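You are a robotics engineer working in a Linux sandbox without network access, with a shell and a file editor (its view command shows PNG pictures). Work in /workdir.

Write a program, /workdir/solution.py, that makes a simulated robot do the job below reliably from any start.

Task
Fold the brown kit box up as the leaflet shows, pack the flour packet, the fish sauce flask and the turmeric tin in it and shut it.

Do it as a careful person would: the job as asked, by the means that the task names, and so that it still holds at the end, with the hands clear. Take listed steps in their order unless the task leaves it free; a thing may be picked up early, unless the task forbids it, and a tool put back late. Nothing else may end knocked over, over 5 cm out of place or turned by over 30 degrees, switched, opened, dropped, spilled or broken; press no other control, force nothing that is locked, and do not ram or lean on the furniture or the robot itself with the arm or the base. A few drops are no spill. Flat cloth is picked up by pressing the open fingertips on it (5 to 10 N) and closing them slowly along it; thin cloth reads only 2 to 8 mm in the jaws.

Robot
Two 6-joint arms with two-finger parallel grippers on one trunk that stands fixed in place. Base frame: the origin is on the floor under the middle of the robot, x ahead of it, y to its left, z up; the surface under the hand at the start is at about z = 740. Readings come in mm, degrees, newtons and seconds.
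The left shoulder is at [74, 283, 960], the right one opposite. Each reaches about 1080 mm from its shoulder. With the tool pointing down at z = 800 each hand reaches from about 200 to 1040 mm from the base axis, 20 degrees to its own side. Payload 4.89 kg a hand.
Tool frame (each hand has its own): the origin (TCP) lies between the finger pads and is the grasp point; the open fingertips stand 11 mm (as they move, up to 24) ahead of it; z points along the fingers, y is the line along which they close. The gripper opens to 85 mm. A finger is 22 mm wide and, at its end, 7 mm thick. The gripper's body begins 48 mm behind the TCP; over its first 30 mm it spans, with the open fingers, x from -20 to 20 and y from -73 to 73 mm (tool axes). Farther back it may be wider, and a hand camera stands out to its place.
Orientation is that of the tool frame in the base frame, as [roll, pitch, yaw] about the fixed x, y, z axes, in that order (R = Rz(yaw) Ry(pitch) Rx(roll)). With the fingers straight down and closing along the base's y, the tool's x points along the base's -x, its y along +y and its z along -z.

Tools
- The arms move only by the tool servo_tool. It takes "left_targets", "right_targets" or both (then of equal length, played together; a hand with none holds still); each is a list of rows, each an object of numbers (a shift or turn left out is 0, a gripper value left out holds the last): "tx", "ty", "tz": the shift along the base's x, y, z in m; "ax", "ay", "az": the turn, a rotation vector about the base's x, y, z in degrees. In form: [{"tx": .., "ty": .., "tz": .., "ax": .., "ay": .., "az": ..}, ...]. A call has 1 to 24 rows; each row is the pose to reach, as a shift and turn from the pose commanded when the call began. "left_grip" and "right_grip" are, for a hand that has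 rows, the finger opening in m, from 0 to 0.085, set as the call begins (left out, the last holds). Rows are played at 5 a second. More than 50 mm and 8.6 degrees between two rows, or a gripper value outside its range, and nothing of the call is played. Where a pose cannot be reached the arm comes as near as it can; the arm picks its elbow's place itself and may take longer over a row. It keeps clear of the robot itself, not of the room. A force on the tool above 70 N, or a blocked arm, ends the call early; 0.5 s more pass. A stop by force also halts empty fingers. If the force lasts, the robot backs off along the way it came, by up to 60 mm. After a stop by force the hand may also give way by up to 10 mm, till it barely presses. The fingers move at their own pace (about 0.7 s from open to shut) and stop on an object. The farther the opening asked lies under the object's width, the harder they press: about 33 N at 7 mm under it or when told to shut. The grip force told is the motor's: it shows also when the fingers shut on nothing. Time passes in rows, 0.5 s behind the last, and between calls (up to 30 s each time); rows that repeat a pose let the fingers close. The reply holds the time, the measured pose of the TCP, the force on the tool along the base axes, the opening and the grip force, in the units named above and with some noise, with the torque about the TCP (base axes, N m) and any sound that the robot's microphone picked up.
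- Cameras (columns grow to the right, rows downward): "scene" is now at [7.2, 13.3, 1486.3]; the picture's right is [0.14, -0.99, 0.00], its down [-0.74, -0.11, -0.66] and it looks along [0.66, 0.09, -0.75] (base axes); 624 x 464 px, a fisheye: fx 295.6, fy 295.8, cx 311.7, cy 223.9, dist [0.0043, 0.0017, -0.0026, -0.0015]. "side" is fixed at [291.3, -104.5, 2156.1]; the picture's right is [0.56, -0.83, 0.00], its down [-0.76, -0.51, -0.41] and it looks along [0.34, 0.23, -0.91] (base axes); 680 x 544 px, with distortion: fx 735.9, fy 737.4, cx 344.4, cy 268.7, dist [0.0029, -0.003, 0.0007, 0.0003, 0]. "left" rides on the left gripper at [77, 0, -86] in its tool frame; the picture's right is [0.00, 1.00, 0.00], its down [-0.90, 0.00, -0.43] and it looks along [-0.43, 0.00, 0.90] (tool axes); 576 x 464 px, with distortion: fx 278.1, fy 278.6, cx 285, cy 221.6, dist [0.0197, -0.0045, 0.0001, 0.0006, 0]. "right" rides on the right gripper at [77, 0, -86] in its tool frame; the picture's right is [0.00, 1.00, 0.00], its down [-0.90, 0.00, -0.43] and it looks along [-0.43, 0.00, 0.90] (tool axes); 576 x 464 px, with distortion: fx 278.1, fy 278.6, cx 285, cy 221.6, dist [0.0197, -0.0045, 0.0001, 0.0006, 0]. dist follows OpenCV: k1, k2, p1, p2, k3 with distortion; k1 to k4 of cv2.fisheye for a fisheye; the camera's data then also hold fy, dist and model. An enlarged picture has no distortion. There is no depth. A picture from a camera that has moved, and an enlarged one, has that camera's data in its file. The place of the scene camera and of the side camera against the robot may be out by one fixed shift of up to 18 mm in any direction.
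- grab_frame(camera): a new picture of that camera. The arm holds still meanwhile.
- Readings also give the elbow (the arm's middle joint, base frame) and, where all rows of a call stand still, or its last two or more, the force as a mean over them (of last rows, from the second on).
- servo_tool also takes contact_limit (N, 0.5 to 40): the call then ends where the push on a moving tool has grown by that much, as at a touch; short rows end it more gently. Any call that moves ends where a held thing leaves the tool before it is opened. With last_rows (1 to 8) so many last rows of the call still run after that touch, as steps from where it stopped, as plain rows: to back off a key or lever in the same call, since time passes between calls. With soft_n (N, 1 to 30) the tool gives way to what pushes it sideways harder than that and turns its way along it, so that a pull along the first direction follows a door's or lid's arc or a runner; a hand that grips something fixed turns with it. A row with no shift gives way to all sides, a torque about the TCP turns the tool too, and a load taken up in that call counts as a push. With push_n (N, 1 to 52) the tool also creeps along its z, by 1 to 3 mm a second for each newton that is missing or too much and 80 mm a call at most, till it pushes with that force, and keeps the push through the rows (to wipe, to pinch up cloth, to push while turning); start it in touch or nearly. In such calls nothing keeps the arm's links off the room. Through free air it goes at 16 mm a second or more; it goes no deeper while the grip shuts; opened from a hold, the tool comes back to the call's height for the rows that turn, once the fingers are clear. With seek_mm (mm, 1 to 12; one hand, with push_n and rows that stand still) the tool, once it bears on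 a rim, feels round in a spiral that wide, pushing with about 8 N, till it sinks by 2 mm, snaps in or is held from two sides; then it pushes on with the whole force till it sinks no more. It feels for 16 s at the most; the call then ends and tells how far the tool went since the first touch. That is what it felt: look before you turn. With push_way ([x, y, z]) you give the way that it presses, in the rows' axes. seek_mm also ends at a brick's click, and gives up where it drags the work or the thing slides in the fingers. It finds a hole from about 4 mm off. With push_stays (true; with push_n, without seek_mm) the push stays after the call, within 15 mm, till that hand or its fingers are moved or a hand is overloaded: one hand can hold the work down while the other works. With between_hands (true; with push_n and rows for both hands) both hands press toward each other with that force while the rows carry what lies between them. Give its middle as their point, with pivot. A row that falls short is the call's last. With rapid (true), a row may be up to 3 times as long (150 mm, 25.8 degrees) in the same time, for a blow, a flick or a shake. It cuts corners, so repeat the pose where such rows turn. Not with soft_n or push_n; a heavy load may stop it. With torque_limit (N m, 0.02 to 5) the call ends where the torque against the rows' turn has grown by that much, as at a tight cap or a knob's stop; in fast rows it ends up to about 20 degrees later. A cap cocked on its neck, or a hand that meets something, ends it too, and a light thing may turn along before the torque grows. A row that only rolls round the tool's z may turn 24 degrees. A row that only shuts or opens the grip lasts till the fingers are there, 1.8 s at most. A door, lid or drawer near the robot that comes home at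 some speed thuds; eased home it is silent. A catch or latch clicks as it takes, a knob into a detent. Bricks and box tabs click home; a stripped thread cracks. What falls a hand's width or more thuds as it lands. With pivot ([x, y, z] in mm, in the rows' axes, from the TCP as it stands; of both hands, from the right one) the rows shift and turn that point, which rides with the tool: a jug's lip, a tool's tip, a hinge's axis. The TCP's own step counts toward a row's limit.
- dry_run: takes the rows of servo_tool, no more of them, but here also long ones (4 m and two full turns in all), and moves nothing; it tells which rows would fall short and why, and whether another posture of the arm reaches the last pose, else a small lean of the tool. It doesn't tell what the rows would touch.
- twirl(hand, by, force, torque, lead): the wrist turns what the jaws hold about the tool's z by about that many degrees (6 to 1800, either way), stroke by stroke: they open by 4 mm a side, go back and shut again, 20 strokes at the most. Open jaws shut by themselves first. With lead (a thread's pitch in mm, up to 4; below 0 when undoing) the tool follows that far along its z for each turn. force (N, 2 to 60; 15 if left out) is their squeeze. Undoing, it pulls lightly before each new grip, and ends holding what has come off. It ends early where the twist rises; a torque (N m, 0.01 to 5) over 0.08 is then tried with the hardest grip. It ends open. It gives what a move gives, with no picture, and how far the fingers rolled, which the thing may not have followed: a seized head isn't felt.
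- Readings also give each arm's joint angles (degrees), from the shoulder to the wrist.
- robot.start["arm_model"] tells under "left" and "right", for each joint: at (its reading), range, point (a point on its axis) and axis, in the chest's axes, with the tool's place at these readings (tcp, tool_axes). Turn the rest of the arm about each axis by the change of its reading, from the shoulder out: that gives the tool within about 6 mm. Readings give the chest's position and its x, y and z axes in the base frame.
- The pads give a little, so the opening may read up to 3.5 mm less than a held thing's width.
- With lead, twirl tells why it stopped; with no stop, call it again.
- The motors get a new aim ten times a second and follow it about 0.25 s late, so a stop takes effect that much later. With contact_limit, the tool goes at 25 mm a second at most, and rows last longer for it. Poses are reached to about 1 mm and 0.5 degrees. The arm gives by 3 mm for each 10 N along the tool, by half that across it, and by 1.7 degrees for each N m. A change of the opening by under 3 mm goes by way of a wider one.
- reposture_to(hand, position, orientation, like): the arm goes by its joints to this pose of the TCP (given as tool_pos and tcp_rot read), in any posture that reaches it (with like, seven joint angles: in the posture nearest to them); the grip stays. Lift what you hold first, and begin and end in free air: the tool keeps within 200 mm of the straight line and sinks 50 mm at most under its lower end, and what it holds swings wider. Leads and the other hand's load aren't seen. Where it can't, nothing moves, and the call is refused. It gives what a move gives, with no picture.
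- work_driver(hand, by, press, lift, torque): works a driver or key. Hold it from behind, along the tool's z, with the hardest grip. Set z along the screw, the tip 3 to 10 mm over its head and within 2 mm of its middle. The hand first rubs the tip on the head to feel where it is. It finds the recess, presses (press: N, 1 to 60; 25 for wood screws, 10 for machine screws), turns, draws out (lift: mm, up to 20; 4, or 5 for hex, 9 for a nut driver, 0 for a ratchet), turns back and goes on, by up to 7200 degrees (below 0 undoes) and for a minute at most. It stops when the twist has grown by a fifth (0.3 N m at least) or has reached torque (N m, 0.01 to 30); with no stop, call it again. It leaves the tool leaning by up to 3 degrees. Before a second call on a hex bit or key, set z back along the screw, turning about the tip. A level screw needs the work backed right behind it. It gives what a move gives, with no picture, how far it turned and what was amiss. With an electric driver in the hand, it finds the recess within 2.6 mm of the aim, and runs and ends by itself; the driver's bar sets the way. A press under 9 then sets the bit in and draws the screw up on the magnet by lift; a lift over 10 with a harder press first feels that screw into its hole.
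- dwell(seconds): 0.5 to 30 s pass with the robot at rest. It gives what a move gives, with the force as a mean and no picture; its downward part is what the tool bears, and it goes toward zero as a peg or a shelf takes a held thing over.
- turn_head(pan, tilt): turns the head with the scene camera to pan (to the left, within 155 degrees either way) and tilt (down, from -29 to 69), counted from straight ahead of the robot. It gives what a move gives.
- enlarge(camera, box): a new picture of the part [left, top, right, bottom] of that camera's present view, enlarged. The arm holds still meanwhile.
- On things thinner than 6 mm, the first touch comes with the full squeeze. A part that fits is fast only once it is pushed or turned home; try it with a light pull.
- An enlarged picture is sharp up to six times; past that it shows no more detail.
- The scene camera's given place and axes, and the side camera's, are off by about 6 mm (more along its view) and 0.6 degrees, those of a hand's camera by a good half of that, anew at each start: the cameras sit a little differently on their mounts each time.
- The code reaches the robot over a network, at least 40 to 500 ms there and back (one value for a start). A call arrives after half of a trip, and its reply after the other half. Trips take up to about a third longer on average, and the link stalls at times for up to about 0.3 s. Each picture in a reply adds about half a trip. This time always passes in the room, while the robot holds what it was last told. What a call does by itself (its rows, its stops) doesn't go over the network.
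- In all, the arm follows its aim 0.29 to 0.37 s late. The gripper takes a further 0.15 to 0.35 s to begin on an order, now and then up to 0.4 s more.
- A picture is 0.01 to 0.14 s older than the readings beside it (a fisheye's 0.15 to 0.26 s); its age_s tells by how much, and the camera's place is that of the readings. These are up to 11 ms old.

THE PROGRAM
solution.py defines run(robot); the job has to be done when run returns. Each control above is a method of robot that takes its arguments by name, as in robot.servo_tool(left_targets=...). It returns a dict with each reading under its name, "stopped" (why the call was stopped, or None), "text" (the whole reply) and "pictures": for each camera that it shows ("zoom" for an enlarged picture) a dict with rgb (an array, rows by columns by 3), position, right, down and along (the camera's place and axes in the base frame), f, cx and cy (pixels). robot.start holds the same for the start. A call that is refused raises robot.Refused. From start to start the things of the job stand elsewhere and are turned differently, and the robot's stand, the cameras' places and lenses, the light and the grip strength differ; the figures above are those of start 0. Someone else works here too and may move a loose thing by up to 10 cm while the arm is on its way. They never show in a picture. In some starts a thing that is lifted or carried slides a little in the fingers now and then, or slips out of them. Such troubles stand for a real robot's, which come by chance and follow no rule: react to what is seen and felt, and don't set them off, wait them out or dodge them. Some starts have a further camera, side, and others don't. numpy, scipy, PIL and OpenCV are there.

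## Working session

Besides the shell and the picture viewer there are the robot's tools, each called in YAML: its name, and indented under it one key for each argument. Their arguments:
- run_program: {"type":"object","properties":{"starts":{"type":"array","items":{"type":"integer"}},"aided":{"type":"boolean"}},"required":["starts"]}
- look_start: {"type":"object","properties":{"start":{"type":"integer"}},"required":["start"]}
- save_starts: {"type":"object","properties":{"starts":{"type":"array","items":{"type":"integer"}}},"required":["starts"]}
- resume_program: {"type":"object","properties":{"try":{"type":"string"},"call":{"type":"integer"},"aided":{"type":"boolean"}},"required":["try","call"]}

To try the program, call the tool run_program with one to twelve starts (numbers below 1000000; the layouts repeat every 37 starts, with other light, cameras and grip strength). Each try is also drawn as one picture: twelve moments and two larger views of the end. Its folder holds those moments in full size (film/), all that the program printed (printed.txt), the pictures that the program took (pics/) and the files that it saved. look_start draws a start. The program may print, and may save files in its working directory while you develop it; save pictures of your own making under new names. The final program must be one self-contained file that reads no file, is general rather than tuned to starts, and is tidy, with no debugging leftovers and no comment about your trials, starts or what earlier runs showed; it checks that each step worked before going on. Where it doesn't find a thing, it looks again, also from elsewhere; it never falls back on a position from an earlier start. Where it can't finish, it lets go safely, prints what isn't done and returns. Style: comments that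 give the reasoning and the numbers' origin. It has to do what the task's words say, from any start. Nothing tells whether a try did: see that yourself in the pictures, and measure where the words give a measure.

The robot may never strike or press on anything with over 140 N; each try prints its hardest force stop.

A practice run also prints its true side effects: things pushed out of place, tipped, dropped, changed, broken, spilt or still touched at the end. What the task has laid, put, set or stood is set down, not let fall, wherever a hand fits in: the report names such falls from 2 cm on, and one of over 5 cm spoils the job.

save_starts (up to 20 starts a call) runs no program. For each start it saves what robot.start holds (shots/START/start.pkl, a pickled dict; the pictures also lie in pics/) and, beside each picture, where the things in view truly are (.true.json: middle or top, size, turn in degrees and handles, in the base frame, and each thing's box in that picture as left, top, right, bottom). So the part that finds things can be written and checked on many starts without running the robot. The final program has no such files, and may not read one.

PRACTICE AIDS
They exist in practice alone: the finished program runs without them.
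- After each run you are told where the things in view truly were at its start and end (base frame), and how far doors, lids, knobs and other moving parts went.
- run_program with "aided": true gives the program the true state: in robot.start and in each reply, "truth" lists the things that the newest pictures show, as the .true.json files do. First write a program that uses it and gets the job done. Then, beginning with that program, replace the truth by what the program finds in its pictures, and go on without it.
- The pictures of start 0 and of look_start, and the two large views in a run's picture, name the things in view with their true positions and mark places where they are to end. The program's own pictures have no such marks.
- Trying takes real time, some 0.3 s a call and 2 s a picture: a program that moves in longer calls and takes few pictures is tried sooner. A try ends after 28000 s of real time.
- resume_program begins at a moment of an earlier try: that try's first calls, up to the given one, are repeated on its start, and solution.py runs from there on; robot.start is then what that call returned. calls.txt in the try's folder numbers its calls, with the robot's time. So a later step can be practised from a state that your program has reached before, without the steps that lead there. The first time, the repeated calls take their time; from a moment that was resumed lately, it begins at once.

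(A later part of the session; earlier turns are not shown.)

```bash
cd /workdir && ls && wc -l src/*.py && cat build && cat src/a_geometry.py src/b_vision.py
```

```text
L
__pycache__
build
exp
last
mk
pics
rep
runs
shots
solution.py
src
start0
tools
  186 src/a_geometry.py
  293 src/b_vision.py
  197 src/c_arms.py
  290 src/d_place.py
   73 src/dev.py
  442 src/e_job.py
 1481 total
#!/bin/sh
# ./build            -> final solution.py ;  ./build dev [STEP] -> with logging, stopping after STEP
cd /workdir; cat src/[a-e]_*.py > solution.py
if [ "$1" = dev ]; then echo "STOP='$2'" >> solution.py; cat src/dev.py >> solution.py; fi
python3 -m py_compile solution.py; wc -l solution.py
"""Fold the kit box (a roll-end tuck-top carton), pack the three goods in it and shut it.

The order is the leaflet's: back and front wall, ears, side walls, (goods), tuck and wings, lid.

Two things shape all the motions. The blank weighs next to nothing, so one hand has to hold it
while the other folds. And a crease springs back to 0.5 to 0.6 of the angle it was bent to (the
more, the longer it was held), so whatever has to stand by itself is folded far past upright.

Lengths are in mm, angles in degrees, forces in N. Hand poses are (fingertip point, rotation) in
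the box frame: the origin is on the table under the middle of the box's floor, X points to the
right, Y toward the lid and Z up.
"""
import re

import cv2
import numpy as np
from scipy.spatial.transform import Rotation

TABLE = 740.0                       # height of the table top, from the task
X, Y, Z = np.eye(3)
HANDS = ("left", "right")
SIDE = {"left": -1, "right": 1}     # the sign of X on each hand's side
OTHER = {"left": "right", "right": "left"}


class Trouble(Exception):
    """A step did not come out as it should."""


# ---------------------------------------------------------------------------------- geometry

def vec(*values):
    return np.array(values, float)


def unit(v):
    return v / (np.linalg.norm(v, axis=-1, keepdims=True) + 1e-12)


def sin(degrees):
    return np.sin(np.radians(degrees))


def cos(degrees):
    return np.cos(np.radians(degrees))


def wrap(degrees, period=360):
    return (degrees + period / 2) % period - period / 2


def spin(rotation_vector):
    return cv2.Rodrigues(np.radians(rotation_vector))[0]


def rot(axis, degrees):
    return spin(unit(axis) * degrees)


def rotvec(rotation):
    return Rotation.from_matrix(rotation).as_rotvec(degrees=True)


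def mix(first, second, share):
    """The rotation that lies this share (0 to 1) of the way from the first to the second."""
    return spin(rotvec(second @ first.T) * np.clip(share, 0, 1)) @ first


def about(centre, turn, pose, shift=0):
    """The pose turned about a point, then shifted."""
    return centre + turn @ (pose[0] - centre) + shift, turn @ pose[1]


# --------------------------------------------------------------------------------- the blank
# Outlines and creases as measured on pictures of the flat blank. The card is 3 mm thick and
# folds about its middle plane.

MID = 1.5
WALL_Y, LID_Y, TUCK_Y = 56.5, 130.0, 240.0          # creases across the blank
WING_X, EAR_X, OUTER_X, TOP_X, INNER_X = 82.0, 90.0, 93.5, 166.7, 173.2
HEIGHT = MID + LID_Y - WALL_Y                       # of the folded box
EAR = [(90, 59.7), (138.5, 59.7), (142.8, 64.5), (142.8, 111.8), (118.2, 126.1), (90, 127.7)]
WING = [(82, 132.7), (93.5, 134.1), (103.4, 137.8), (113.9, 144.1), (123.8, 152.4),
        (136.6, 166.4), (146.4, 180), (146.4, 211), (82, 234)]
TUCK = [(77.3, 240), (77.3, 287), (74, 296), (67, 303.5), (57, 307)]


def rectangle(x0, x1, y0, y1):
    return np.array([(x0, y0), (x1, y0), (x1, y1), (x0, y1)], float)


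def make_panels():
    """name -> (parent, the way it lies from its crease, the crease's distance, convex outline)."""
    panels = {
        "floor": (None, None, None, rectangle(-OUTER_X, OUTER_X, -WALL_Y, WALL_Y)),
        "front": ("floor", -Y, WALL_Y, rectangle(-EAR_X, EAR_X, -LID_Y, -WALL_Y)),
        "back": ("floor", Y, WALL_Y, rectangle(-EAR_X, EAR_X, WALL_Y, LID_Y)),
        "lid": ("back", Y, LID_Y, rectangle(-WING_X, WING_X, LID_Y, TUCK_Y)),
        "tuck": ("lid", Y, TUCK_Y, np.vstack([TUCK, vec(-1, 1) * TUCK[::-1]])),
    }
    for hand, s in SIDE.items():
        inner = [(INNER_X, -54), (245.3, -51), (245.3, 51), (INNER_X, 54)]
        for name, parent, crease, outline in (
                ("front ear", "front", EAR_X, vec(1, -1) * EAR),
                ("back ear", "back", EAR_X, EAR),
                ("wing", "lid", WING_X, WING),
                ("outer", "floor", OUTER_X, rectangle(OUTER_X, TOP_X, -58, 58)),
                ("top", hand + " outer", TOP_X, rectangle(TOP_X, INNER_X, -54.3, 54.3)),
                ("inner", hand + " top", INNER_X, inner)):
            panels[f"{hand} {name}"] = (parent, X * s, crease, vec(s, 1) * outline)
    return panels


def sides_of(outline):
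    """Start, end and outward normal of each side of a convex outline."""
    ends = np.roll(outline, -1, axis=0)
    normals = unit((ends - outline)[:, ::-1] * (1, -1))
    return outline, ends, normals * np.sign(((outline - outline.mean(0)) * normals).sum(1))[:, None]


PANELS = make_panels()
SIDES = {name: sides_of(panel[3]) for name, panel in PANELS.items()}


def make_rim():
    """Points every 5 mm along all panels' sides: panel, place, outward normal, is it a cut edge."""
    creases = {name: [panel[1:3] for child, panel in PANELS.items()
                      if panel[0] and name in (child, panel[0])] for name in PANELS}
    rim = []
    for index, name in enumerate(PANELS):
        for start, end, normal in zip(*SIDES[name]):
            count = int(np.ceil(np.linalg.norm(end - start) / 5))
            for share in (np.arange(count) + 0.5) / count:
                x, y = start + (end - start) * share
                notch = abs(x) < 14 and y < -120
                tab = abs(x) > 245 and 15 < abs(y) < 45
                cut = all(abs(way @ (x, y, 0) - far) > 0.1 for way, far in creases[name])
                if not notch and not tab:           # these two are not part of the outlines
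                    rim.append((index, (x, y, MID), (*normal, 0), cut))
    return [np.array(column) for column in zip(*rim)]


RIM_PANEL, RIM_POINT, RIM_NORMAL, RIM_CUT = make_rim()


def panel_frames(state):
    """Rotations and shifts that take each panel from the flat blank to the base frame.

    The state holds the box's "x", "y" and "yaw", and each panel's fold under its name.
    """
    frames = {"floor": (rot(Z, state["yaw"]), vec(state["x"], state["y"], TABLE))}
    for name, (parent, way, far, _) in PANELS.items():
        if parent:
            turn, shift = frames[parent]
            fold = spin(vec(way[1], -way[0], 0) * state[name])
            crease = way * far + Z * MID
            frames[name] = turn @ fold, shift + turn @ (crease - fold @ crease)
    return [np.array(column) for column in zip(*frames.values())]


def rim_points(frames, chosen=slice(None), across=0):
    """The rim's points in the base frame, moved across the card's thickness if asked."""
    turns, shifts = (part[RIM_PANEL[chosen]] for part in frames)
    return np.einsum("nij,nj->ni", turns, RIM_POINT[chosen] + np.outer(across, Z)) + shifts


def first_hits(frames, eye, points):
    """The share of the way from the eye to each point at which card is first met (inf: never)."""
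    first = np.full(len(points), np.inf)
    for turn, shift, (starts, _, sides) in zip(*frames, SIDES.values()):
        normals = np.vstack([np.pad(sides, ((0, 0), (0, 1))), Z, -Z])
        room = np.r_[(starts * sides).sum(1), 2 * MID, 0] - normals @ ((eye - shift) @ turn)
        rates = (points - eye) @ turn @ normals.T + 1e-9
        enter = np.where(rates < 0, room / rates, 0).max(1)
        leave = np.where(rates > 0, room / rates, np.inf).min(1)
        first = np.where(enter < leave, np.minimum(first, enter), first)
    return first


def silhouette(state, eye):
    """The polygons of the table that the panels hide from the eye."""
    polygons = []
    for turn, shift, (outline, _, _) in zip(*panel_frames(state), SIDES.values()):
        rays = outline @ turn.T[:2] + shift - eye
        polygons.append((eye + rays * (TABLE - eye[2]) / rays[:, 2:])[:, :2])
    return polygons


# ------------------------------------------------------------------------------------ seeing

# A camera's errors: a shift and a turn in its own axes, and by how much blur widens an outline.
MOUNT = ("dx", "dy", "dz", "rx", "ry", "rz", "halo")
# Length, width, height and the least area of colour (mm2) that counts as having seen it.
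GOODS = {"flour packet": (90, 52, 17, 1200),
         "fish sauce flask": (78, 36, 16, 700),
         "turmeric tin": (51, 51, 16, 700)}


def blank_state():
    """All that is estimated from pictures: the box's pose, its folds, the cameras' errors."""
    mounts = [f"{camera} {error}" for camera in ("scene", *HANDS) for error in MOUNT]
    return dict.fromkeys(["x", "y", "yaw", *list(PANELS)[1:], *mounts], 0.0)


def disc(radius):
    return cv2.getStructuringElement(cv2.MORPH_ELLIPSE, (2 * int(round(radius)) + 1,) * 2)


def grow(mask, radius):
    return cv2.dilate(mask.astype(np.uint8), disc(radius)) > 0


def shrink(mask, radius):
    return ~grow(~mask, radius)


def sample(image, pixels):
    pixels = pixels.astype(np.float32)
    return cv2.remap(image, pixels[..., 0], pixels[..., 1], cv2.INTER_LINEAR)


class Grid:
    """A raster laid on the table, with columns along the base's x and rows along its y."""

    def __init__(self, centre, half, cell):
        self.cell = cell
        self.corner = np.asarray(centre, float)[:2] - half
        self.points = np.stack(np.meshgrid(*[np.arange(c - h, c + h, cell) for c, h in
                                             zip(centre, np.broadcast_to(half, 2))]), -1)

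    def at(self, height):
        return np.dstack([self.points, np.full(self.points.shape[:2], TABLE + height)])

    def cells(self, points):
        """Row and column indices of these points; those outside go to the border."""
        index = np.clip(np.round((points - self.corner) / self.cell), 0, vec(*self.points.shape[1::-1]) - 1)
        return index[..., 1].astype(int), index[..., 0].astype(int)

    def draw(self, polygons):
        mask = np.zeros(self.points.shape[:2], np.uint8)
        for polygon in polygons:
            corners = np.round((polygon - self.corner) / self.cell * 16).astype(np.int32)
            cv2.fillConvexPoly(mask, corners, 1, shift=4)
        return mask > 0


class View:
    """One picture with its camera.

    Colours are taken relative to the blue of the table, which cancels each camera's cast and
    brightness. The layers are the log of red/blue, the log of green/blue and the brightness, so
    the table reads (0, 0, 1), card about (1, 0.55, 1.2) and grey or white about (0.4, 0.15, any).
    """

    def __init__(self, camera, picture):
        self.camera, self.picture = camera, picture
        rgb = cv2.GaussianBlur(picture["rgb"].astype(np.float32), (0, 0), 0.6)
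        red, green, blue = np.moveaxis(rgb, -1, 0)
        bluish = (blue > 1.12 * red + 5) & (blue > green) & (blue < 190)
        table = np.median(rgb[bluish], axis=0) if bluish.sum() > 500 else vec(75, 100, 120)
        logs = np.log((rgb + 6) / (table + 6))      # the 6 steadies the ratios of dark pixels
        self.layers = np.dstack([logs[..., 0] - logs[..., 2], logs[..., 1] - logs[..., 2],
                                 rgb.max(-1) / table[2]]).astype(np.float32)

    def mount(self, state):
        """The camera's place and axes, corrected by its estimated errors."""
        errors = vec(*[state[f"{self.camera} {error}"] for error in MOUNT])
        axes = np.array([self.picture[axis] for axis in ("right", "down", "along")], float)
        return self.picture["position"] + errors[:3] @ axes, spin(errors[3:6]) @ axes

    def project(self, state, points):
        eye, axes = self.mount(state)
        ray = (points - eye) @ axes.T
        x, y = np.moveaxis(ray[..., :2] / np.maximum(ray[..., 2:], 1), -1, 0)
        lens, square = self.picture, x * x + y * y
        if lens.get("model") == "fisheye":
            angle = np.arctan(np.sqrt(square))
            scale = angle * np.polyval([*lens["dist"][::-1], 1], angle ** 2) / np.sqrt(square + 1e-12)
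            x, y = x * scale, y * scale
        elif "dist" in lens:
            k1, k2, p1, p2, k3 = lens["dist"]
            scale = np.polyval([k3, k2, k1, 1], np.minimum(square, 3))    # holds in the picture only
            x, y = (x * scale + 2 * p1 * x * y + p2 * (square + 2 * x * x),
                    y * scale + 2 * p2 * x * y + p1 * (square + 2 * y * y))
        return np.stack([lens["f"] * x + lens["cx"], lens.get("fy", lens["f"]) * y + lens["cy"]], -1)

    def colours(self, state, points):
        """The three layers at these points; the brightness is 0 outside the picture."""
        return np.moveaxis(sample(self.layers, self.project(state, points)), -1, 0)


def is_table(colours):
    warm, green, bright = colours
    return (warm < 0.22) & (green < 0.22) & (bright > 0.3) & (bright < 1.7)


def is_card(colours):
    warm, green, bright = colours
    return (warm > 0.7) & (green > 0.35 * warm) & (green < 0.72 * warm) & (bright > 0.25)


def match_edges(view, state, reach):
    """Look for the model's edges in the picture, up to reach mm across each.

    Two kinds show well: the box's outline against the table, and the dark line of a cut edge in
    front of more card. Returns for each edge point that should be visible: its index, its offset
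    across the card, the normal in the picture (per mm), and the pixel where it was found (or nan).
    """
    frames, eye = panel_frames(state), view.mount(state)[0]
    middle, turns = rim_points(frames), frames[0][RIM_PANEL]
    outward, face = np.einsum("nij,nj->ni", turns, RIM_NORMAL), turns[:, :, 2]
    ray, along = unit(middle - eye), np.cross(face, outward)
    normal = unit(np.cross(along, ray))
    normal *= np.sign((normal * outward).sum(1))[:, None]
    across = MID * np.sign((normal * face).sum(1))
    outline = np.isinf(first_hits(frames, eye, middle + face * across[:, None] + 3 * normal))
    line = (RIM_CUT & ~outline & ((outward * ray).sum(1) < -0.4)
            & (first_hits(frames, eye, middle + outward) > 0.997))
    index = np.flatnonzero((outline | line) & (np.abs((along * ray).sum(1)) < 0.9))
    outline, across = outline[index], (across * outline)[index]
    points, normal, along = rim_points(frames, index, across), normal[index], along[index]

    # Colour profiles across each edge in steps of 0.5 mm, averaged along it over the card's flutes.
    pixels = view.project(state, points)
    step, slide = (view.project(state, points + way) - pixels for way in (normal, along))
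    offsets = np.arange(-reach - 4, reach + 4.1, 0.5)
    path = pixels[:, None] + offsets[:, None] * step[:, None]
    profile = np.mean([sample(view.layers, path + k * slide[:, None]) for k in range(-3, 4)], 0)
    warm, bright = profile[..., 0], profile[..., 2]
    card = is_card(np.moveaxis(profile, -1, 0))
    clear = (warm < 0.35) & (bright > 0.3)          # a third of the way from table to card

    def shifted(values, steps):
        return values[:, 8 + steps:values.shape[1] - 8 + steps]

    border = (~shifted(clear, 0) & shifted(clear, 1) & shifted(clear, 5)
              & (shifted(card, -4) | shifted(card, -8)))
    valley = ((shifted(bright, 0) <= np.min([shifted(bright, k) for k in range(-3, 4)], 0))
              & (shifted(bright, 0) < 0.8 * np.minimum(shifted(bright, -6), shifted(bright, 6)))
              & shifted(card, -6) & shifted(card, 6))
    hits = np.where(outline[:, None], border, valley)
    nearest = np.argmin(np.abs(offsets[8:-8]) + 1e3 * ~hits, axis=1)
    found = pixels + step * np.where(hits.any(1), offsets[8:-8][nearest], np.nan)[:, None]
    gauge = slide[:, ::-1] * (1, -1)
    return index, across, gauge / (gauge * step).sum(1)[:, None], found


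def misfits(view, state, match):
    """How far (mm) each edge point of the model lies from where it was found."""
    index, across, gauge, found = match
    points = rim_points(panel_frames(state), index, across)
    halo = state[view.camera + " halo"] * (across != 0)
    return ((view.project(state, points) - found) * gauge).sum(1) + halo


def fit_box(views, state, spread, reaches=(12, 8, 5, 3, 2.5)):
    """Adjust the entries named in spread (name: expected error) till model and pictures agree.

    The search narrows step by step, and points that fit badly count less and less, so edges of
    the arms or the goods drop out. Returns the new state and how many points fit within 1.2 mm.
    """
    names, sigma = list(spread), vec(*spread.values())
    start, change = vec(*[state[name] for name in names]), np.zeros(len(names))

    def changed(by):
        return {**state, **dict(zip(names, start + by * sigma))}

    def errors(by):
        every = np.concatenate([misfits(v, changed(by), m) for v, m in zip(views, matches)])
        return every[~np.isnan(every)]

    for reach in reaches:
        matches = [match_edges(view, changed(change), reach) for view in views]
        error = errors(change)
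        slopes = np.array([(errors(change + 0.01 * e) - error) / 0.01 for e in np.eye(len(names))]).T
        step = np.zeros(len(names))
        for _ in range(5):
            # Neighbouring points share their errors, so each counts for only a quarter.
            weight = 0.25 / (1 + ((error + slopes @ step) / (0.3 * reach)) ** 2) ** 2
            step = -np.linalg.solve((slopes.T * weight) @ slopes + np.eye(len(names)),
                                    (slopes.T * weight) @ error + change)
        change += step
    return changed(change), int((np.abs(errors(change)) < 1.2).sum())


def agreement(view, state):
    """The share of the model's edges that are seen where it has them."""
    return np.mean(~np.isnan(match_edges(view, state, 2)[3][:, 0]))


def best_fold(views, state, panel):
    """The panel's fold as the state has it, unless a smaller one explains clearly more edges."""
    def edges(view, angle):
        found = match_edges(view, {**state, panel: angle}, 2)[3]
        distance = np.linalg.norm(view.picture["position"] - (state["x"], state["y"], TABLE))
        return found[~np.isnan(found[:, 0])] * distance / view.picture["f"]      # roughly in mm

    def unexplained(points, by):
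        return int((np.linalg.norm(points[:, None] - by, axis=2).min(1, initial=np.inf) > 5).sum())

    angles = np.arange(0, state[panel] - 8, 4.0)
    gains = np.zeros(len(angles))
    for view in views:
        known = edges(view, state[panel])
        gains += [unexplained(other, known) - unexplained(known, other)
                  for other in (edges(view, angle) for angle in angles)]
    return angles[np.argmax(gains)] if gains.max(initial=0) > 6 else state[panel]


def search_box(views, state):
    """The box's rough pose, by sliding and turning its shape over the table, and a score up to 1."""
    grid, stamp = Grid((750, 0), (800, 900), 6), Grid((state["x"], state["y"]), 420, 6)
    colours = [view.colours(state, grid.at(3)) for view in views]
    picture = np.sign(sum(is_card(seen).astype(np.float32) - is_table(seen) for seen in colours))
    best = []
    for yaw in range(-180, 180, 4):
        shape = stamp.draw(silhouette({**state, "yaw": yaw}, views[0].mount(state)[0]))
        scores = cv2.matchTemplate(picture, np.float32(2 * shape) - grow(shape, 4), cv2.TM_CCORR)
        _, score, _, place = cv2.minMaxLoc(scores)
        best.append((score, shape.sum(), *(grid.corner + grid.cell * vec(*place) + 420), yaw))
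    score, area, x, y, yaw = max(best)
    return {**state, "x": x, "y": y, "yaw": yaw}, score / area


def goods_colour(name, colours):
    """Where the colours are those of this thing: yellow or green, dark or bright red, orange."""
    warm, green, bright = colours
    red = warm - green
    if name == "flour packet":
        return (green > 0.5) & (green > 0.69 * warm) & (bright > 0.3)
    orange = (red > 0.62) & (green > 0.42 * warm) & (warm > 1.35) & (bright > 1.25)
    return orange if name == "turmeric tin" else (red > 0.66) & (green < 0.56 * warm) & ~orange


def find_good(view, state, name, grid, allowed=True):
    """The middle of a thing on the table and the direction of its long side, or None."""
    length, width, height, least = GOODS[name]
    top = view.colours(state, grid.at(height))
    mask = goods_colour(name, top) & allowed
    if name == "fish sauce flask":
        # The print on the packet and the tin's shaded rim are dark red too.
        for other in ("flour packet", "turmeric tin"):
            mask &= ~grow(shrink(goods_colour(other, top), 3 / grid.cell), 18 / grid.cell)
        label = (top[2] > 1.15) & (top[0] > 0.3) & ~is_card(top)
        mask = shrink(grow(mask | label & grow(mask, 14 / grid.cell), 2 / grid.cell), 4 / grid.cell)
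        mask = grow(mask, 2 / grid.cell) & allowed
    # A thing's sides lean away from the camera. Its footprint is what it covers both at the
    # height of its top and at that of the table.
    mask = shrink(grow(mask, 4 / grid.cell), 4 / grid.cell) & ~is_table(view.colours(state, grid.at(0)))
    mask = grow(shrink(mask, 3 / grid.cell), 3 / grid.cell)
    blobs = []
    for contour in cv2.findContours(mask.astype(np.uint8), cv2.RETR_EXTERNAL, cv2.CHAIN_APPROX_NONE)[0]:
        middle, size, angle = cv2.minAreaRect(contour)
        size, area = vec(*size) * grid.cell, cv2.contourArea(cv2.convexHull(contour)) * grid.cell ** 2
        if area > least and abs(size.max() - length) < 14 and abs(size.min() - width) < 14:
            blobs.append((area, grid.corner + vec(*middle) * grid.cell, angle + 90 * (size[1] > size[0])))
    return max(blobs, key=lambda blob: blob[0])[1:] if blobs else None


def find_table_edge(views, state):
    """The table's front edge as x = a y + b, given as (a, b), from cameras that hang over the table."""
    grid = Grid((600, state["y"]), (350, 400), 2)
    points = []
    for view in views:
        colours = view.colours(state, grid.at(0))
        table, floor = is_table(colours), (colours[0] > 0.3) & (colours[2] > 0.4) & ~is_card(colours)
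        edge = np.all([np.roll(floor, k, 1) for k in (2, 5, 9)]
                      + [np.roll(table, -k, 1) for k in (0, 4, 8)] + [~np.roll(table, 1, 1)], 0)
        points.append(grid.points[edge & (grid.points[..., 0] < view.mount(state)[0][0] - 20)])
    points = np.vstack(points)
    if len(points) < 60:
        raise Trouble("the table's edge is not in view")
    line, near = vec(0, np.median(points[:, 0])), None
    for limit in (20, 8, 4):
        near = np.abs(points[:, 0] - np.polyval(line, points[:, 1])) < limit
        if near.sum() < 40:
            raise Trouble("the table's edge is not clear")
        line = np.polyfit(points[near, 1], points[near, 0], 1)
    return line
```

```bash
cd /workdir && cat src/c_arms.py src/d_place.py
```

```text
# ------------------------------------------------------------------------------------ moving

# Corners of the shut fingertips in tool axes. The pads end 1.7 mm ahead of their backing.
TIP = np.array([(x, side * y, z) for x in (-11, 11) for side in (1, -1)
                for y, z in ((3, 0), (7, -1.7))])
GIVE = vec(0.18, 0.18, 0.42)        # mm per N by which a hand that points down yields to a push


def facing(way):
    """The hand pointing down, with its camera on this side and its fingers closing across."""
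    return np.column_stack([way, np.cross(-Z, way), -Z])


def lean(rotation, way, degrees):
    """The hand with its wrist leaning toward a level direction."""
    return rot(np.cross(Z, way), degrees) @ rotation


def against(point, push, rotation):
    """The pose in which the foremost corner of the fingertips pushes this way on a point."""
    return point - push * (TIP @ rotation.T @ push).max(), rotation


def tip_length(opening):
    """From the TCP to the fingertips, which swing on 57.5 mm links: 11 mm open, 24 mm shut."""
    return np.sqrt(57.5 ** 2 - (opening / 2 - 5.5) ** 2) - 33


def to_angles(rotation):
    """A rotation (base frame) as a lean about x and y and a twist about the hand's own axis.

    The twist is 0 with the camera toward the robot, which is the middle of the last joint's
    range, so going straight in these angles never runs that joint into its end.
    """
    tilt = unit(np.cross(-Z, rotation[:, 2])) * np.degrees(np.arccos(np.clip(-rotation[2, 2], -1, 1)))
    camera = spin(-tilt) @ rotation[:, 0]
    return vec(*tilt[:2], np.degrees(np.arctan2(-camera[1], -camera[0])))


def from_angles(angles):
    return spin(angles * (1, 1, 0)) @ rot(Z, angles[2]) @ facing(-X)


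def make_rows(waypoints, step, turn=6.3):
    """Cut paths (hand -> poses, as many for each hand) into rows of at most step mm.

    A turn of 6.3 degrees in lean and twist stays under the tool's limit of 8.6 degrees a row.
    """
    hands = list(waypoints)
    poses = np.array([[np.r_[point, to_angles(rotation)] for point, rotation in waypoints[hand]]
                      for hand in hands]).swapaxes(0, 1)
    rows = []
    for start, end in zip(poses, poses[1:]):
        need = np.linalg.norm((end - start).reshape(-1, 2, 3), axis=2) / (step, turn)
        for row in np.linspace(start, end, max(1, int(np.ceil(need.max() - 1e-6))) + 1)[1:]:
            rows.append({hand: (pose[:3], from_angles(pose[3:])) for hand, pose in zip(hands, row)})
    return rows


class Arms:
    """Moves the hands along paths given in the frame of the work."""

    def __init__(self, robot):
        self.robot, self.reading = robot, robot.start
        self.opening = {hand: self.width(hand) for hand in HANDS}
        self.aim = {hand: self.measured(hand) for hand in HANDS}    # the commanded TCP poses
        self.unsure, self.pushing = set(), set()
        self.clicked = False
        self.origin = self.axes = None
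        self.set_frame(0, 0, -90)

    def set_frame(self, x, y, yaw):
        self.origin, self.axes = vec(x, y, TABLE), rot(Z, yaw)

    def local(self, x, y, height=0):
        """A place over the table, given by the base's x and y, in the frame of the work."""
        return (vec(x, y, TABLE + height) - self.origin) @ self.axes

    def width(self, hand):
        return float(np.clip(self.reading[hand + "_gripper_width"], 0, 85))

    def force(self, hand):
        return vec(*self.reading[hand + "_force"]) @ self.axes

    def measured(self, hand):
        return (vec(*self.reading[hand + "_tool_pos"]),
                Rotation.from_euler("xyz", self.reading[hand + "_tcp_rot"], degrees=True).as_matrix())

    def at_tip(self, hand, pose, sign=1):
        """From the TCP's pose to the fingertips' (or back, with sign -1)."""
        return pose[0] + sign * tip_length(self.opening[hand]) * pose[1][:, 2], pose[1]

    def pose(self, hand, felt=False):
        """The fingertips' commanded pose, or their measured one."""
        point, rotation = self.at_tip(hand, self.measured(hand) if felt else self.aim[hand])
        return (point - self.origin) @ self.axes, self.axes.T @ rotation

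    def take_reading(self, moved, changed):
        """Keep track of the commanded poses, which all rows count from but no reading tells.

        Stops and pushes change them; then they follow from the measured pose and the arm's give,
        and more exactly once the hand is free again. Otherwise the reading only corrects them a
        little, since each move ends about 0.7 mm off at random.
        """
        for hand in HANDS:
            (point, rotation), force = self.measured(hand), vec(*self.reading[hand + "_force"])
            free = np.linalg.norm(force) < 2.5
            if hand in changed or hand in self.pushing:
                self.aim[hand] = point - (0 if free else GIVE * force), rotation
                self.unsure.add(hand)
            elif hand in moved and free:
                share, (aimed, turned) = 1 if hand in self.unsure else 0.3, self.aim[hand]
                self.aim[hand] = aimed + share * (point - aimed), mix(turned, rotation, share)
                self.unsure.discard(hand)

    def move(self, hand, *path, other=(), step=40, grip=None, span=None, hold=0, **options):
        """Move through poses, or points with the rotation kept. Returns whether a touch ended it.

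        other is a path for the other hand, step the mm a row (at 5 rows a second), grip the
        opening to ask for, span the one that will result, hold a number of rows at rest.
        """
        if grip is not None:
            self.opening[hand], options[hand + "_grip"] = span or grip, grip / 1000
        paths = {hand: path, OTHER[hand]: other} if other else {hand: path}
        waypoints = {}
        for who, poses in paths.items():
            line = [self.at_tip(who, self.aim[who])]
            for pose in poses:
                point, rotation = pose if len(pose) == 2 else (pose, self.axes.T @ line[-1][1])
                line.append((self.origin + self.axes @ vec(*point), self.axes @ rotation))
            waypoints[who] = line + line[-1:] * (max(len(path), len(other)) - len(poses) + hold)
        self.pushing = self.pushing - set(paths) | set(paths if options.get("push_stays") else ())
        return self.play(make_rows(waypoints, step), step, options)

    def play(self, rows, step, options):
        """Send the rows, 24 to a call, and go on after the harmless kinds of early end."""
        hands = list(rows[0])
        while rows:
            targets = {hand + "_targets": [self.as_target(hand, row[hand]) for row in rows[:24]]
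                       for hand in hands}
            self.reading = self.robot.servo_tool(**targets, **options)
            options = {name: value for name, value in options.items() if "_grip" not in name}
            self.clicked |= "click" in self.reading["text"]
            stopped = self.reading["stopped"] or ""
            short = re.search(r"out of reach.*?row (\d+).*?short by ([\d.]+) mm", self.reading["text"])
            if not stopped and not short:
                self.aim.update({hand: self.at_tip(hand, pose, -1) for hand, pose in rows[:24][-1].items()})
                rows = rows[24:]
                continue
            self.take_reading(hands, HANDS if stopped else hands)
            if "as much as was asked" in stopped:
                return True
            if "left the tool" in stopped:          # also said when open fingers lift off card
                rows = rows[min(int(re.search(r"row (\d+)", stopped)[1]), len(rows)) - 1:]
            elif stopped or float(short[2]) > 30:
                raise Trouble(stopped or "a pose is out of reach")
            else:
                rows = rows[int(short[1]):]
            rows = make_rows({hand: [self.at_tip(hand, self.aim[hand])] + [row[hand] for row in rows]
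                              for hand in hands}, step + 3)
        self.take_reading(hands, hands if "push_n" in options else ())
        return False

    def as_target(self, hand, pose):
        point, rotation = self.at_tip(hand, pose, -1)
        values = np.r_[(point - self.aim[hand][0]) / 1000, rotvec(rotation @ self.aim[hand][1].T)]
        return dict(zip(("tx", "ty", "tz", "ax", "ay", "az"), values.tolist()))

    def shift(self, hand, by, **options):
        return self.move(hand, self.pose(hand)[0] + by, **options)

    def grip(self, hand, opening, hold=4, **options):
        """Change the opening, with the fingertips staying where they are."""
        self.move(hand, self.pose(hand), grip=opening, hold=hold, **options)

    def push(self, hand, force, *path, hold=6, stays=True, **options):
        """Push down with a set force; a push that stays holds the work for the other hand."""
        self.move(hand, *path, hold=hold, push_n=force, push_way=[0.0, 0.0, -1.0], push_stays=stays,
                  **options)

    def press_card(self, hand, place, rotation, force):
        """Hold flat card down with the two open fingertips, so that it can't turn under them."""
        point = against(vec(*place, 2 * MID), -Z, rotation)[0]
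        self.move(hand, (point + 50 * Z, rotation), point + 5 * Z, grip=60)
        if not self.move(hand, point - 6 * Z, step=2, contact_limit=3):
            raise Trouble("the fingers found nothing to press on")
        self.push(hand, force, hold=8)

    def lift_off(self, hand, height):
        self.shift(hand, height * Z, grip=67, step=30)

    def withdraw(self, hand, distance, *path):
        """Back out along the fingers, then follow a path."""
        point, rotation = self.pose(hand)
        self.move(hand, point - distance * rotation[:, 2], *path, step=35)


# --------------------------------------------------------------------------- the working place

FRONT = facing(-Y)
# The floor's middle goes this far behind the table's edge. The front wall then hangs over with
# room for a finger under it, and the floor is still wholly on the table.
SETBACK = 75
# In this range of the base's y both arms reach all poses around the box.
WORKING_Y = (-20, 80)
PIVOT = vec(0, 30)                  # the blank is dragged here: near its middle, yet on its floor
# Where flaps and hands come lower than the goods are high while the box is folded.
WORKING_AREA = (rectangle(-255, 255, -150, 700), rectangle(-320, 320, -60, 85))
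TABLE_MAP = Grid((750, 0), (500, 800), 8)
SHOULDER = {"left": vec(74, 283), "right": vec(74, -283)}


def mount_spread(camera, shift, turn):
    return {f"{camera} {error}": spread for error, spread in zip(MOUNT, 3 * [shift] + 3 * [turn] + [0.5])}


def placed(points, x, y, yaw):
    """Points of the box frame laid on the table at a pose; the pose may be columns of poses."""
    across, along = points[:, 0], points[:, 1]
    return np.stack([x + cos(yaw) * across - sin(yaw) * along,
                     y + sin(yaw) * across + cos(yaw) * along], -1)


def drag_sweep(corners):
    """The blank's rim all along a drag through (x, y, yaw) poses of its pivot."""
    poses = np.vstack([np.linspace(start, end, 25) for start, end in zip(corners, corners[1:])])
    return placed(RIM_POINT[::4, :2] - PIVOT, *poses.T[..., None])


class Workplace(Arms):
    """Finds the things, keeps track of the box, and makes room for folding it."""

    def __init__(self, robot):
        super().__init__(robot)
        self.state = {**blank_state(), "x": 700.0}
        self.overview = self.edge = self.table = self.carrier = None
        self.goods = {}                             # name -> (middle, direction of its long side)

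    def photo(self, camera):
        return View(camera, self.robot.grab_frame(camera=camera)["pictures"][camera])

    def zoom(self, point, half):
        """An enlarged scene picture that reaches half mm to each side of a point (base frame)."""
        lens = self.overview.picture
        size = half * lens["f"] / np.linalg.norm(point - lens["position"])
        middle = np.clip(self.overview.project(self.state, point), size, vec(*lens["rgb"].shape[1::-1]) - size)
        box = [int(value) for value in (*(middle - size), *(middle + size))]
        return View("scene", self.robot.enlarge(camera="scene", box=box)["pictures"]["zoom"])

    def zoom_box(self, half):
        return self.zoom(vec(self.state["x"], self.state["y"], TABLE + 40) + rot(Z, self.state["yaw"]) @ (40 * Y), half)

    def stand_clear(self, *hands):
        """Raise the hands to the sides, where they hide none of the table from the head."""
        rests = [(self.local(400, -430 * SIDE[hand], 300), self.axes.T @ facing(-X)) for hand in hands]
        self.move(hands[0], rests[0], other=rests[1:], step=45)

    def survey(self):
        """Find the blank, the table and the errors of all three cameras.

        A hand camera's error turns with the hand and the blank does not, so two pictures taken a
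        quarter turn apart tell one from the other. The head camera is then set by the blank.
        """
        self.stand_clear(*HANDS)
        for tilt in (48, 55, 42):
            self.robot.turn_head(pan=0, tilt=tilt)
            self.overview = self.photo("scene")
            state, score = search_box([self.overview], self.state)
            if score < 0.5:
                continue
            # The look comes from behind the table's edge and from within easy reach.
            middle = self.local(np.clip(state["x"], 620, 680), np.clip(state["y"], -100, 100), 290)
            views = []
            for hand in HANDS:
                for way in (X * SIDE[hand], -Y):
                    self.move(hand, (middle + 110 * way, facing(way)), grip=85, hold=1, step=45)
                    views.append(self.photo(hand))
                self.stand_clear(hand)
            self.state = search_box(views, state)[0]
            scene, rough = self.zoom_box(380), {"x": 20, "y": 20, "yaw": 3}
            hands = {**mount_spread("left", 3.5, 0.35), **mount_spread("right", 3.5, 0.35)}
            state = fit_box(views, self.state, {**rough, **hands})[0]
            state = fit_box([scene], state, mount_spread("scene", 12, 0.6), (40, 30, 20, 12, 8, 5, 3, 2.5))[0]
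            if min(agreement(view, state) for view in (*views, scene)) > 0.3:
                self.state, self.edge = state, find_table_edge(views, state)
                return
        raise Trouble("the flat box is not found")

    def track(self, folds=None, hands=(), held=False, half=280):
        """Update the box's pose, and measure the given folds (panel: the angle expected).

        A box that nobody holds may have been moved, so it is searched for afresh if few of its
        edges are where they were.
        """
        folds = folds or {}
        views = [self.zoom_box(half), *map(self.photo, hands)]
        spread = {"x": 3, "y": 3, "yaw": 1.5, **dict.fromkeys(folds, 4)}
        self.state.update(folds)
        state, count = fit_box(views, self.state, spread)
        others = {panel: best_fold(views, state, panel) for panel in folds}
        if any(angle != state[panel] for panel, angle in others.items()):
            state, count = fit_box(views, {**state, **others}, spread)
        if not held and agreement(views[0], state) < 0.4:
            moved = search_box([self.photo("scene")], self.state)[0]
            moved, more = fit_box(views, moved, {**spread, "x": 15, "y": 15, "yaw": 4}, (20, 12, 8, 5, 3, 2.5))
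            state, count = (moved, more) if more > 1.3 * count else (state, count)
            if count < 100:
                raise Trouble("the box is lost from view")
        if count >= 100:                            # with fewer, the arms hide too much of it
            self.state = state
        self.set_frame(self.state["x"], self.state["y"], self.state["yaw"])

    def find_goods(self, names):
        """Find these goods with the head camera, or else with a look from a hand."""
        def views():
            for y in (330, -330, 0):
                yield self.zoom(vec(720, y, TABLE), 380)
            for hand in HANDS:
                for x in (600, 800):
                    self.move(hand, (self.local(x, -350 * SIDE[hand], 320), FRONT), grip=85, hold=1)
                    view = self.photo(hand)
                    self.stand_clear(hand)
                    yield view

        missing, grid = set(names), Grid((750, 0), (420, 720), 2)
        on_table = grid.points[..., 0] > np.polyval(self.edge, grid.points[..., 1]) - 20
        for view in views():
            for name in sorted(missing):
                seen = find_good(view, self.state, name, grid, on_table)
                if seen:
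                    self.goods[name] = seen
                    missing.remove(name)
            if not missing:
                return
        raise Trouble("not found: " + ", ".join(sorted(missing)))

    def map_table(self):
        """Mark the table's top where nothing stands on it but the blank and the goods."""
        view, grid = self.photo("scene"), TABLE_MAP
        own = grow(grid.draw(silhouette(self.state, view.picture["position"])), 20 / grid.cell)
        for middle, _ in self.goods.values():
            own |= np.linalg.norm(grid.points - middle, axis=-1) < 75
        self.table = shrink(grow(is_table(view.colours(self.state, grid.at(0))) | own, 2), 2)

    def working_pose(self, y):
        yaw = -90 - np.degrees(self.edge[0])
        return np.polyval(self.edge, y) + SETBACK, y, yaw

    def plan_drag(self):
        """The best way to drag the blank to the table's edge, turned with its lid to the back.

        Tries end places along the edge and poses on the way there. Returns the pivot's poses,
        the goods in the way, and a map of what the drag and the folding will cover.
        """
        grid, state = TABLE_MAP, self.state
        behind = grid.points[..., 0] - np.polyval(self.edge, grid.points[..., 1])
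        blocked = grow(~self.table & (behind > 30), 25 / grid.cell)
        zones = {name: np.linalg.norm(grid.points - middle, axis=-1) < np.hypot(*GOODS[name][:2]) / 2 + 10
                 for name, (middle, _) in self.goods.items()}
        start = vec(*placed(PIVOT[None], state["x"], state["y"], state["yaw"])[0], state["yaw"])
        plans = []
        for y in (np.clip(state["y"], *WORKING_Y), *np.linspace(*WORKING_Y, 5)):
            pose = self.working_pose(y)
            goal = vec(*placed(PIVOT[None], *pose)[0], start[2] + wrap(pose[2] - start[2]))
            area = grid.draw([placed(part, *pose) for part in WORKING_AREA])
            crowded = {name for name, zone in zones.items() if (zone & area).any()}
            vias = [vec(goal[0] + back, y + aside, yaw) for back in range(0, 200, 40)
                    for aside in range(-200, 201, 50) for yaw in np.linspace(start[2], goal[2], 3)]
            for via in ((start + goal) / 2, *vias):
                cells = grid.cells(drag_sweep([start, via, goal]))
                in_way = crowded | {name for name, zone in zones.items() if zone[cells].any()}
                # Costs in mm of dragging: never touch a fixture; rather not move goods, or let
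                # flaps hang far over the edge, where they droop and could catch.
                cost = (np.linalg.norm(via[:2] - start[:2]) + np.linalg.norm(goal[:2] - via[:2])
                        + 1000 * blocked[cells].sum() + 600 * len(in_way) - 6 * min(behind[cells].min(), -60))
                plans.append((cost, [start, via, goal], in_way, area))
        _, corners, in_way, area = min(plans, key=lambda plan: plan[0])
        area[grid.cells(drag_sweep(corners))] = True
        return corners, in_way, area | (behind < 0)

    def drag(self, corners):
        """Drag the blank with two fingertips; their pads grip it twice as well as the table does."""
        start, turn = corners[0], corners[-1][2] - corners[0][2]
        hand = "left" if start[1] > 0 else "right"
        self.set_frame(*start[:2], -90)
        rotation = rot(Z, -turn / 2) @ lean(FRONT, -Y, 15)
        self.move(hand, (150 * Z, rotation), step=45)
        self.press_card(hand, (0, 0), rotation, 15)
        if agreement(self.zoom_box(330), self.state) > 0.2:      # else it was moved meanwhile
            held = self.pose(hand)
            poses = np.vstack([np.linspace(a, b, int(abs(b[2] - a[2]) / 3) + 2)[1:]
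                               for a, b in zip(corners, corners[1:])])
            self.push(hand, 15, *[about(0 * Z, rot(Z, yaw - start[2]), held, self.local(x, y))
                                  for x, y, yaw in poses], step=8, hold=1)
            self.state.update(zip(("x", "y"), placed(-PIVOT[None], *poses[-1])[0]), yaw=wrap(poses[-1][2]))
        self.lift_off(hand, 120)
        self.stand_clear(hand)

    def park(self, name, busy):
        """Put a thing on the nearest free part of the table."""
        hand, (point, rotation) = self.fetch(name)
        grid, middle = TABLE_MAP, self.goods[name][0]
        free = shrink(self.table & ~busy, 75 / grid.cell)
        for other, (place, _) in self.goods.items():
            free &= (np.linalg.norm(grid.points - place, axis=-1) > 120) | (other == name)
        free &= np.abs(np.linalg.norm(grid.points - SHOULDER[hand], axis=-1) - 590) < 230     # easy reach
        spots = grid.points[free] if free.any() else middle[None]
        spot = spots[np.argmin(np.linalg.norm(spots - middle, axis=1))]
        point = self.local(*spot, point[2])
        self.move(hand, point + 40 * Z, point + 12 * Z, step=30)
        self.set_down(hand, name, point)
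        self.shift(hand, 100 * Z)
        self.stand_clear(hand)

    def place_blank(self):
        """Bring the blank to the table's edge, with the goods out of the way."""
        self.find_goods(GOODS)
        self.map_table()
        for _ in range(8):
            corners, in_way, busy = self.plan_drag()
            off = np.abs(corners[-1] - corners[0])
            self.set_frame(0, self.state["y"], -90)
            if in_way:
                for name in sorted(in_way):
                    self.park(name, busy)
            elif (off < (4, 15, 2)).all():
                return
            else:
                self.drag(corners)
            self.track(half=350)
            self.find_goods(GOODS)
        raise Trouble("the flat box does not come to lie at the table's edge")

    def holds(self, hand, name):
        """Empty fingers would have closed 10 mm further; the pads' give hides up to 3.5 mm."""
        return abs(self.width(hand) - GOODS[name][1] + 1) < 4.5

    def fetch(self, name):
        """Take a thing across its width and lift it 40 mm. Returns the hand and its grasp pose.

        The hand leans 14 degrees along the thing, as it must later to keep off the open lid.
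        """
        def grasp():
            middle, angle = self.goods[name]
            along = way if GOODS[name][0] == width else rot(Z, angle) @ X @ self.axes
            along = unit(along * np.sign(along @ way))
            return self.local(*middle, 6), lean(facing(along), along, 14), along

        width, hand, way = GOODS[name][1], None, None
        for _ in range(6):
            if not hand:
                hand = "left" if self.local(*self.goods[name][0])[0] < 0 else "right"
                way = -Y + 0.6 * SIDE[hand] * X     # camera toward the robot and off the box
            point, rotation, way = grasp()
            self.move(hand, (point + 115 * Z, rotation), grip=width + 24, hold=1)
            expected = self.goods[name][0]
            seen = find_good(self.photo(hand), self.state, name, Grid(expected, 150, 1))
            if not seen:
                self.stand_clear(hand)
                self.find_goods([name])
                hand = None
                continue
            self.goods[name] = seen
            if np.linalg.norm(seen[0] - expected) > 30:
                continue                            # look once more, from straight above
            point, rotation, way = grasp()
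            self.move(hand, (point + 60 * Z, rotation), point + 22 * Z)
            if not self.move(hand, point, step=5, contact_limit=4):
                self.grip(hand, width - 10, span=width)
                if self.holds(hand, name):
                    self.carrier = hand
                    self.shift(hand, 40 * Z, step=15)
                if self.holds(hand, name):
                    return hand, (point, rotation)
                self.carrier = None
                self.grip(hand, width + 24)
            self.shift(hand, 40 * Z)
        raise Trouble(f"the {name} could not be picked up")

    def set_down(self, hand, name, point):
        """Lower a thing till it touches, and let go. Returns whether it was still in the hand."""
        self.move(hand, point - 7 * Z, step=2, contact_limit=2.5)
        held, self.carrier = self.holds(hand, name), None
        self.shift(hand, 0.5 * Z, grip=GOODS[name][1] + 7, hold=4)
        return held
```

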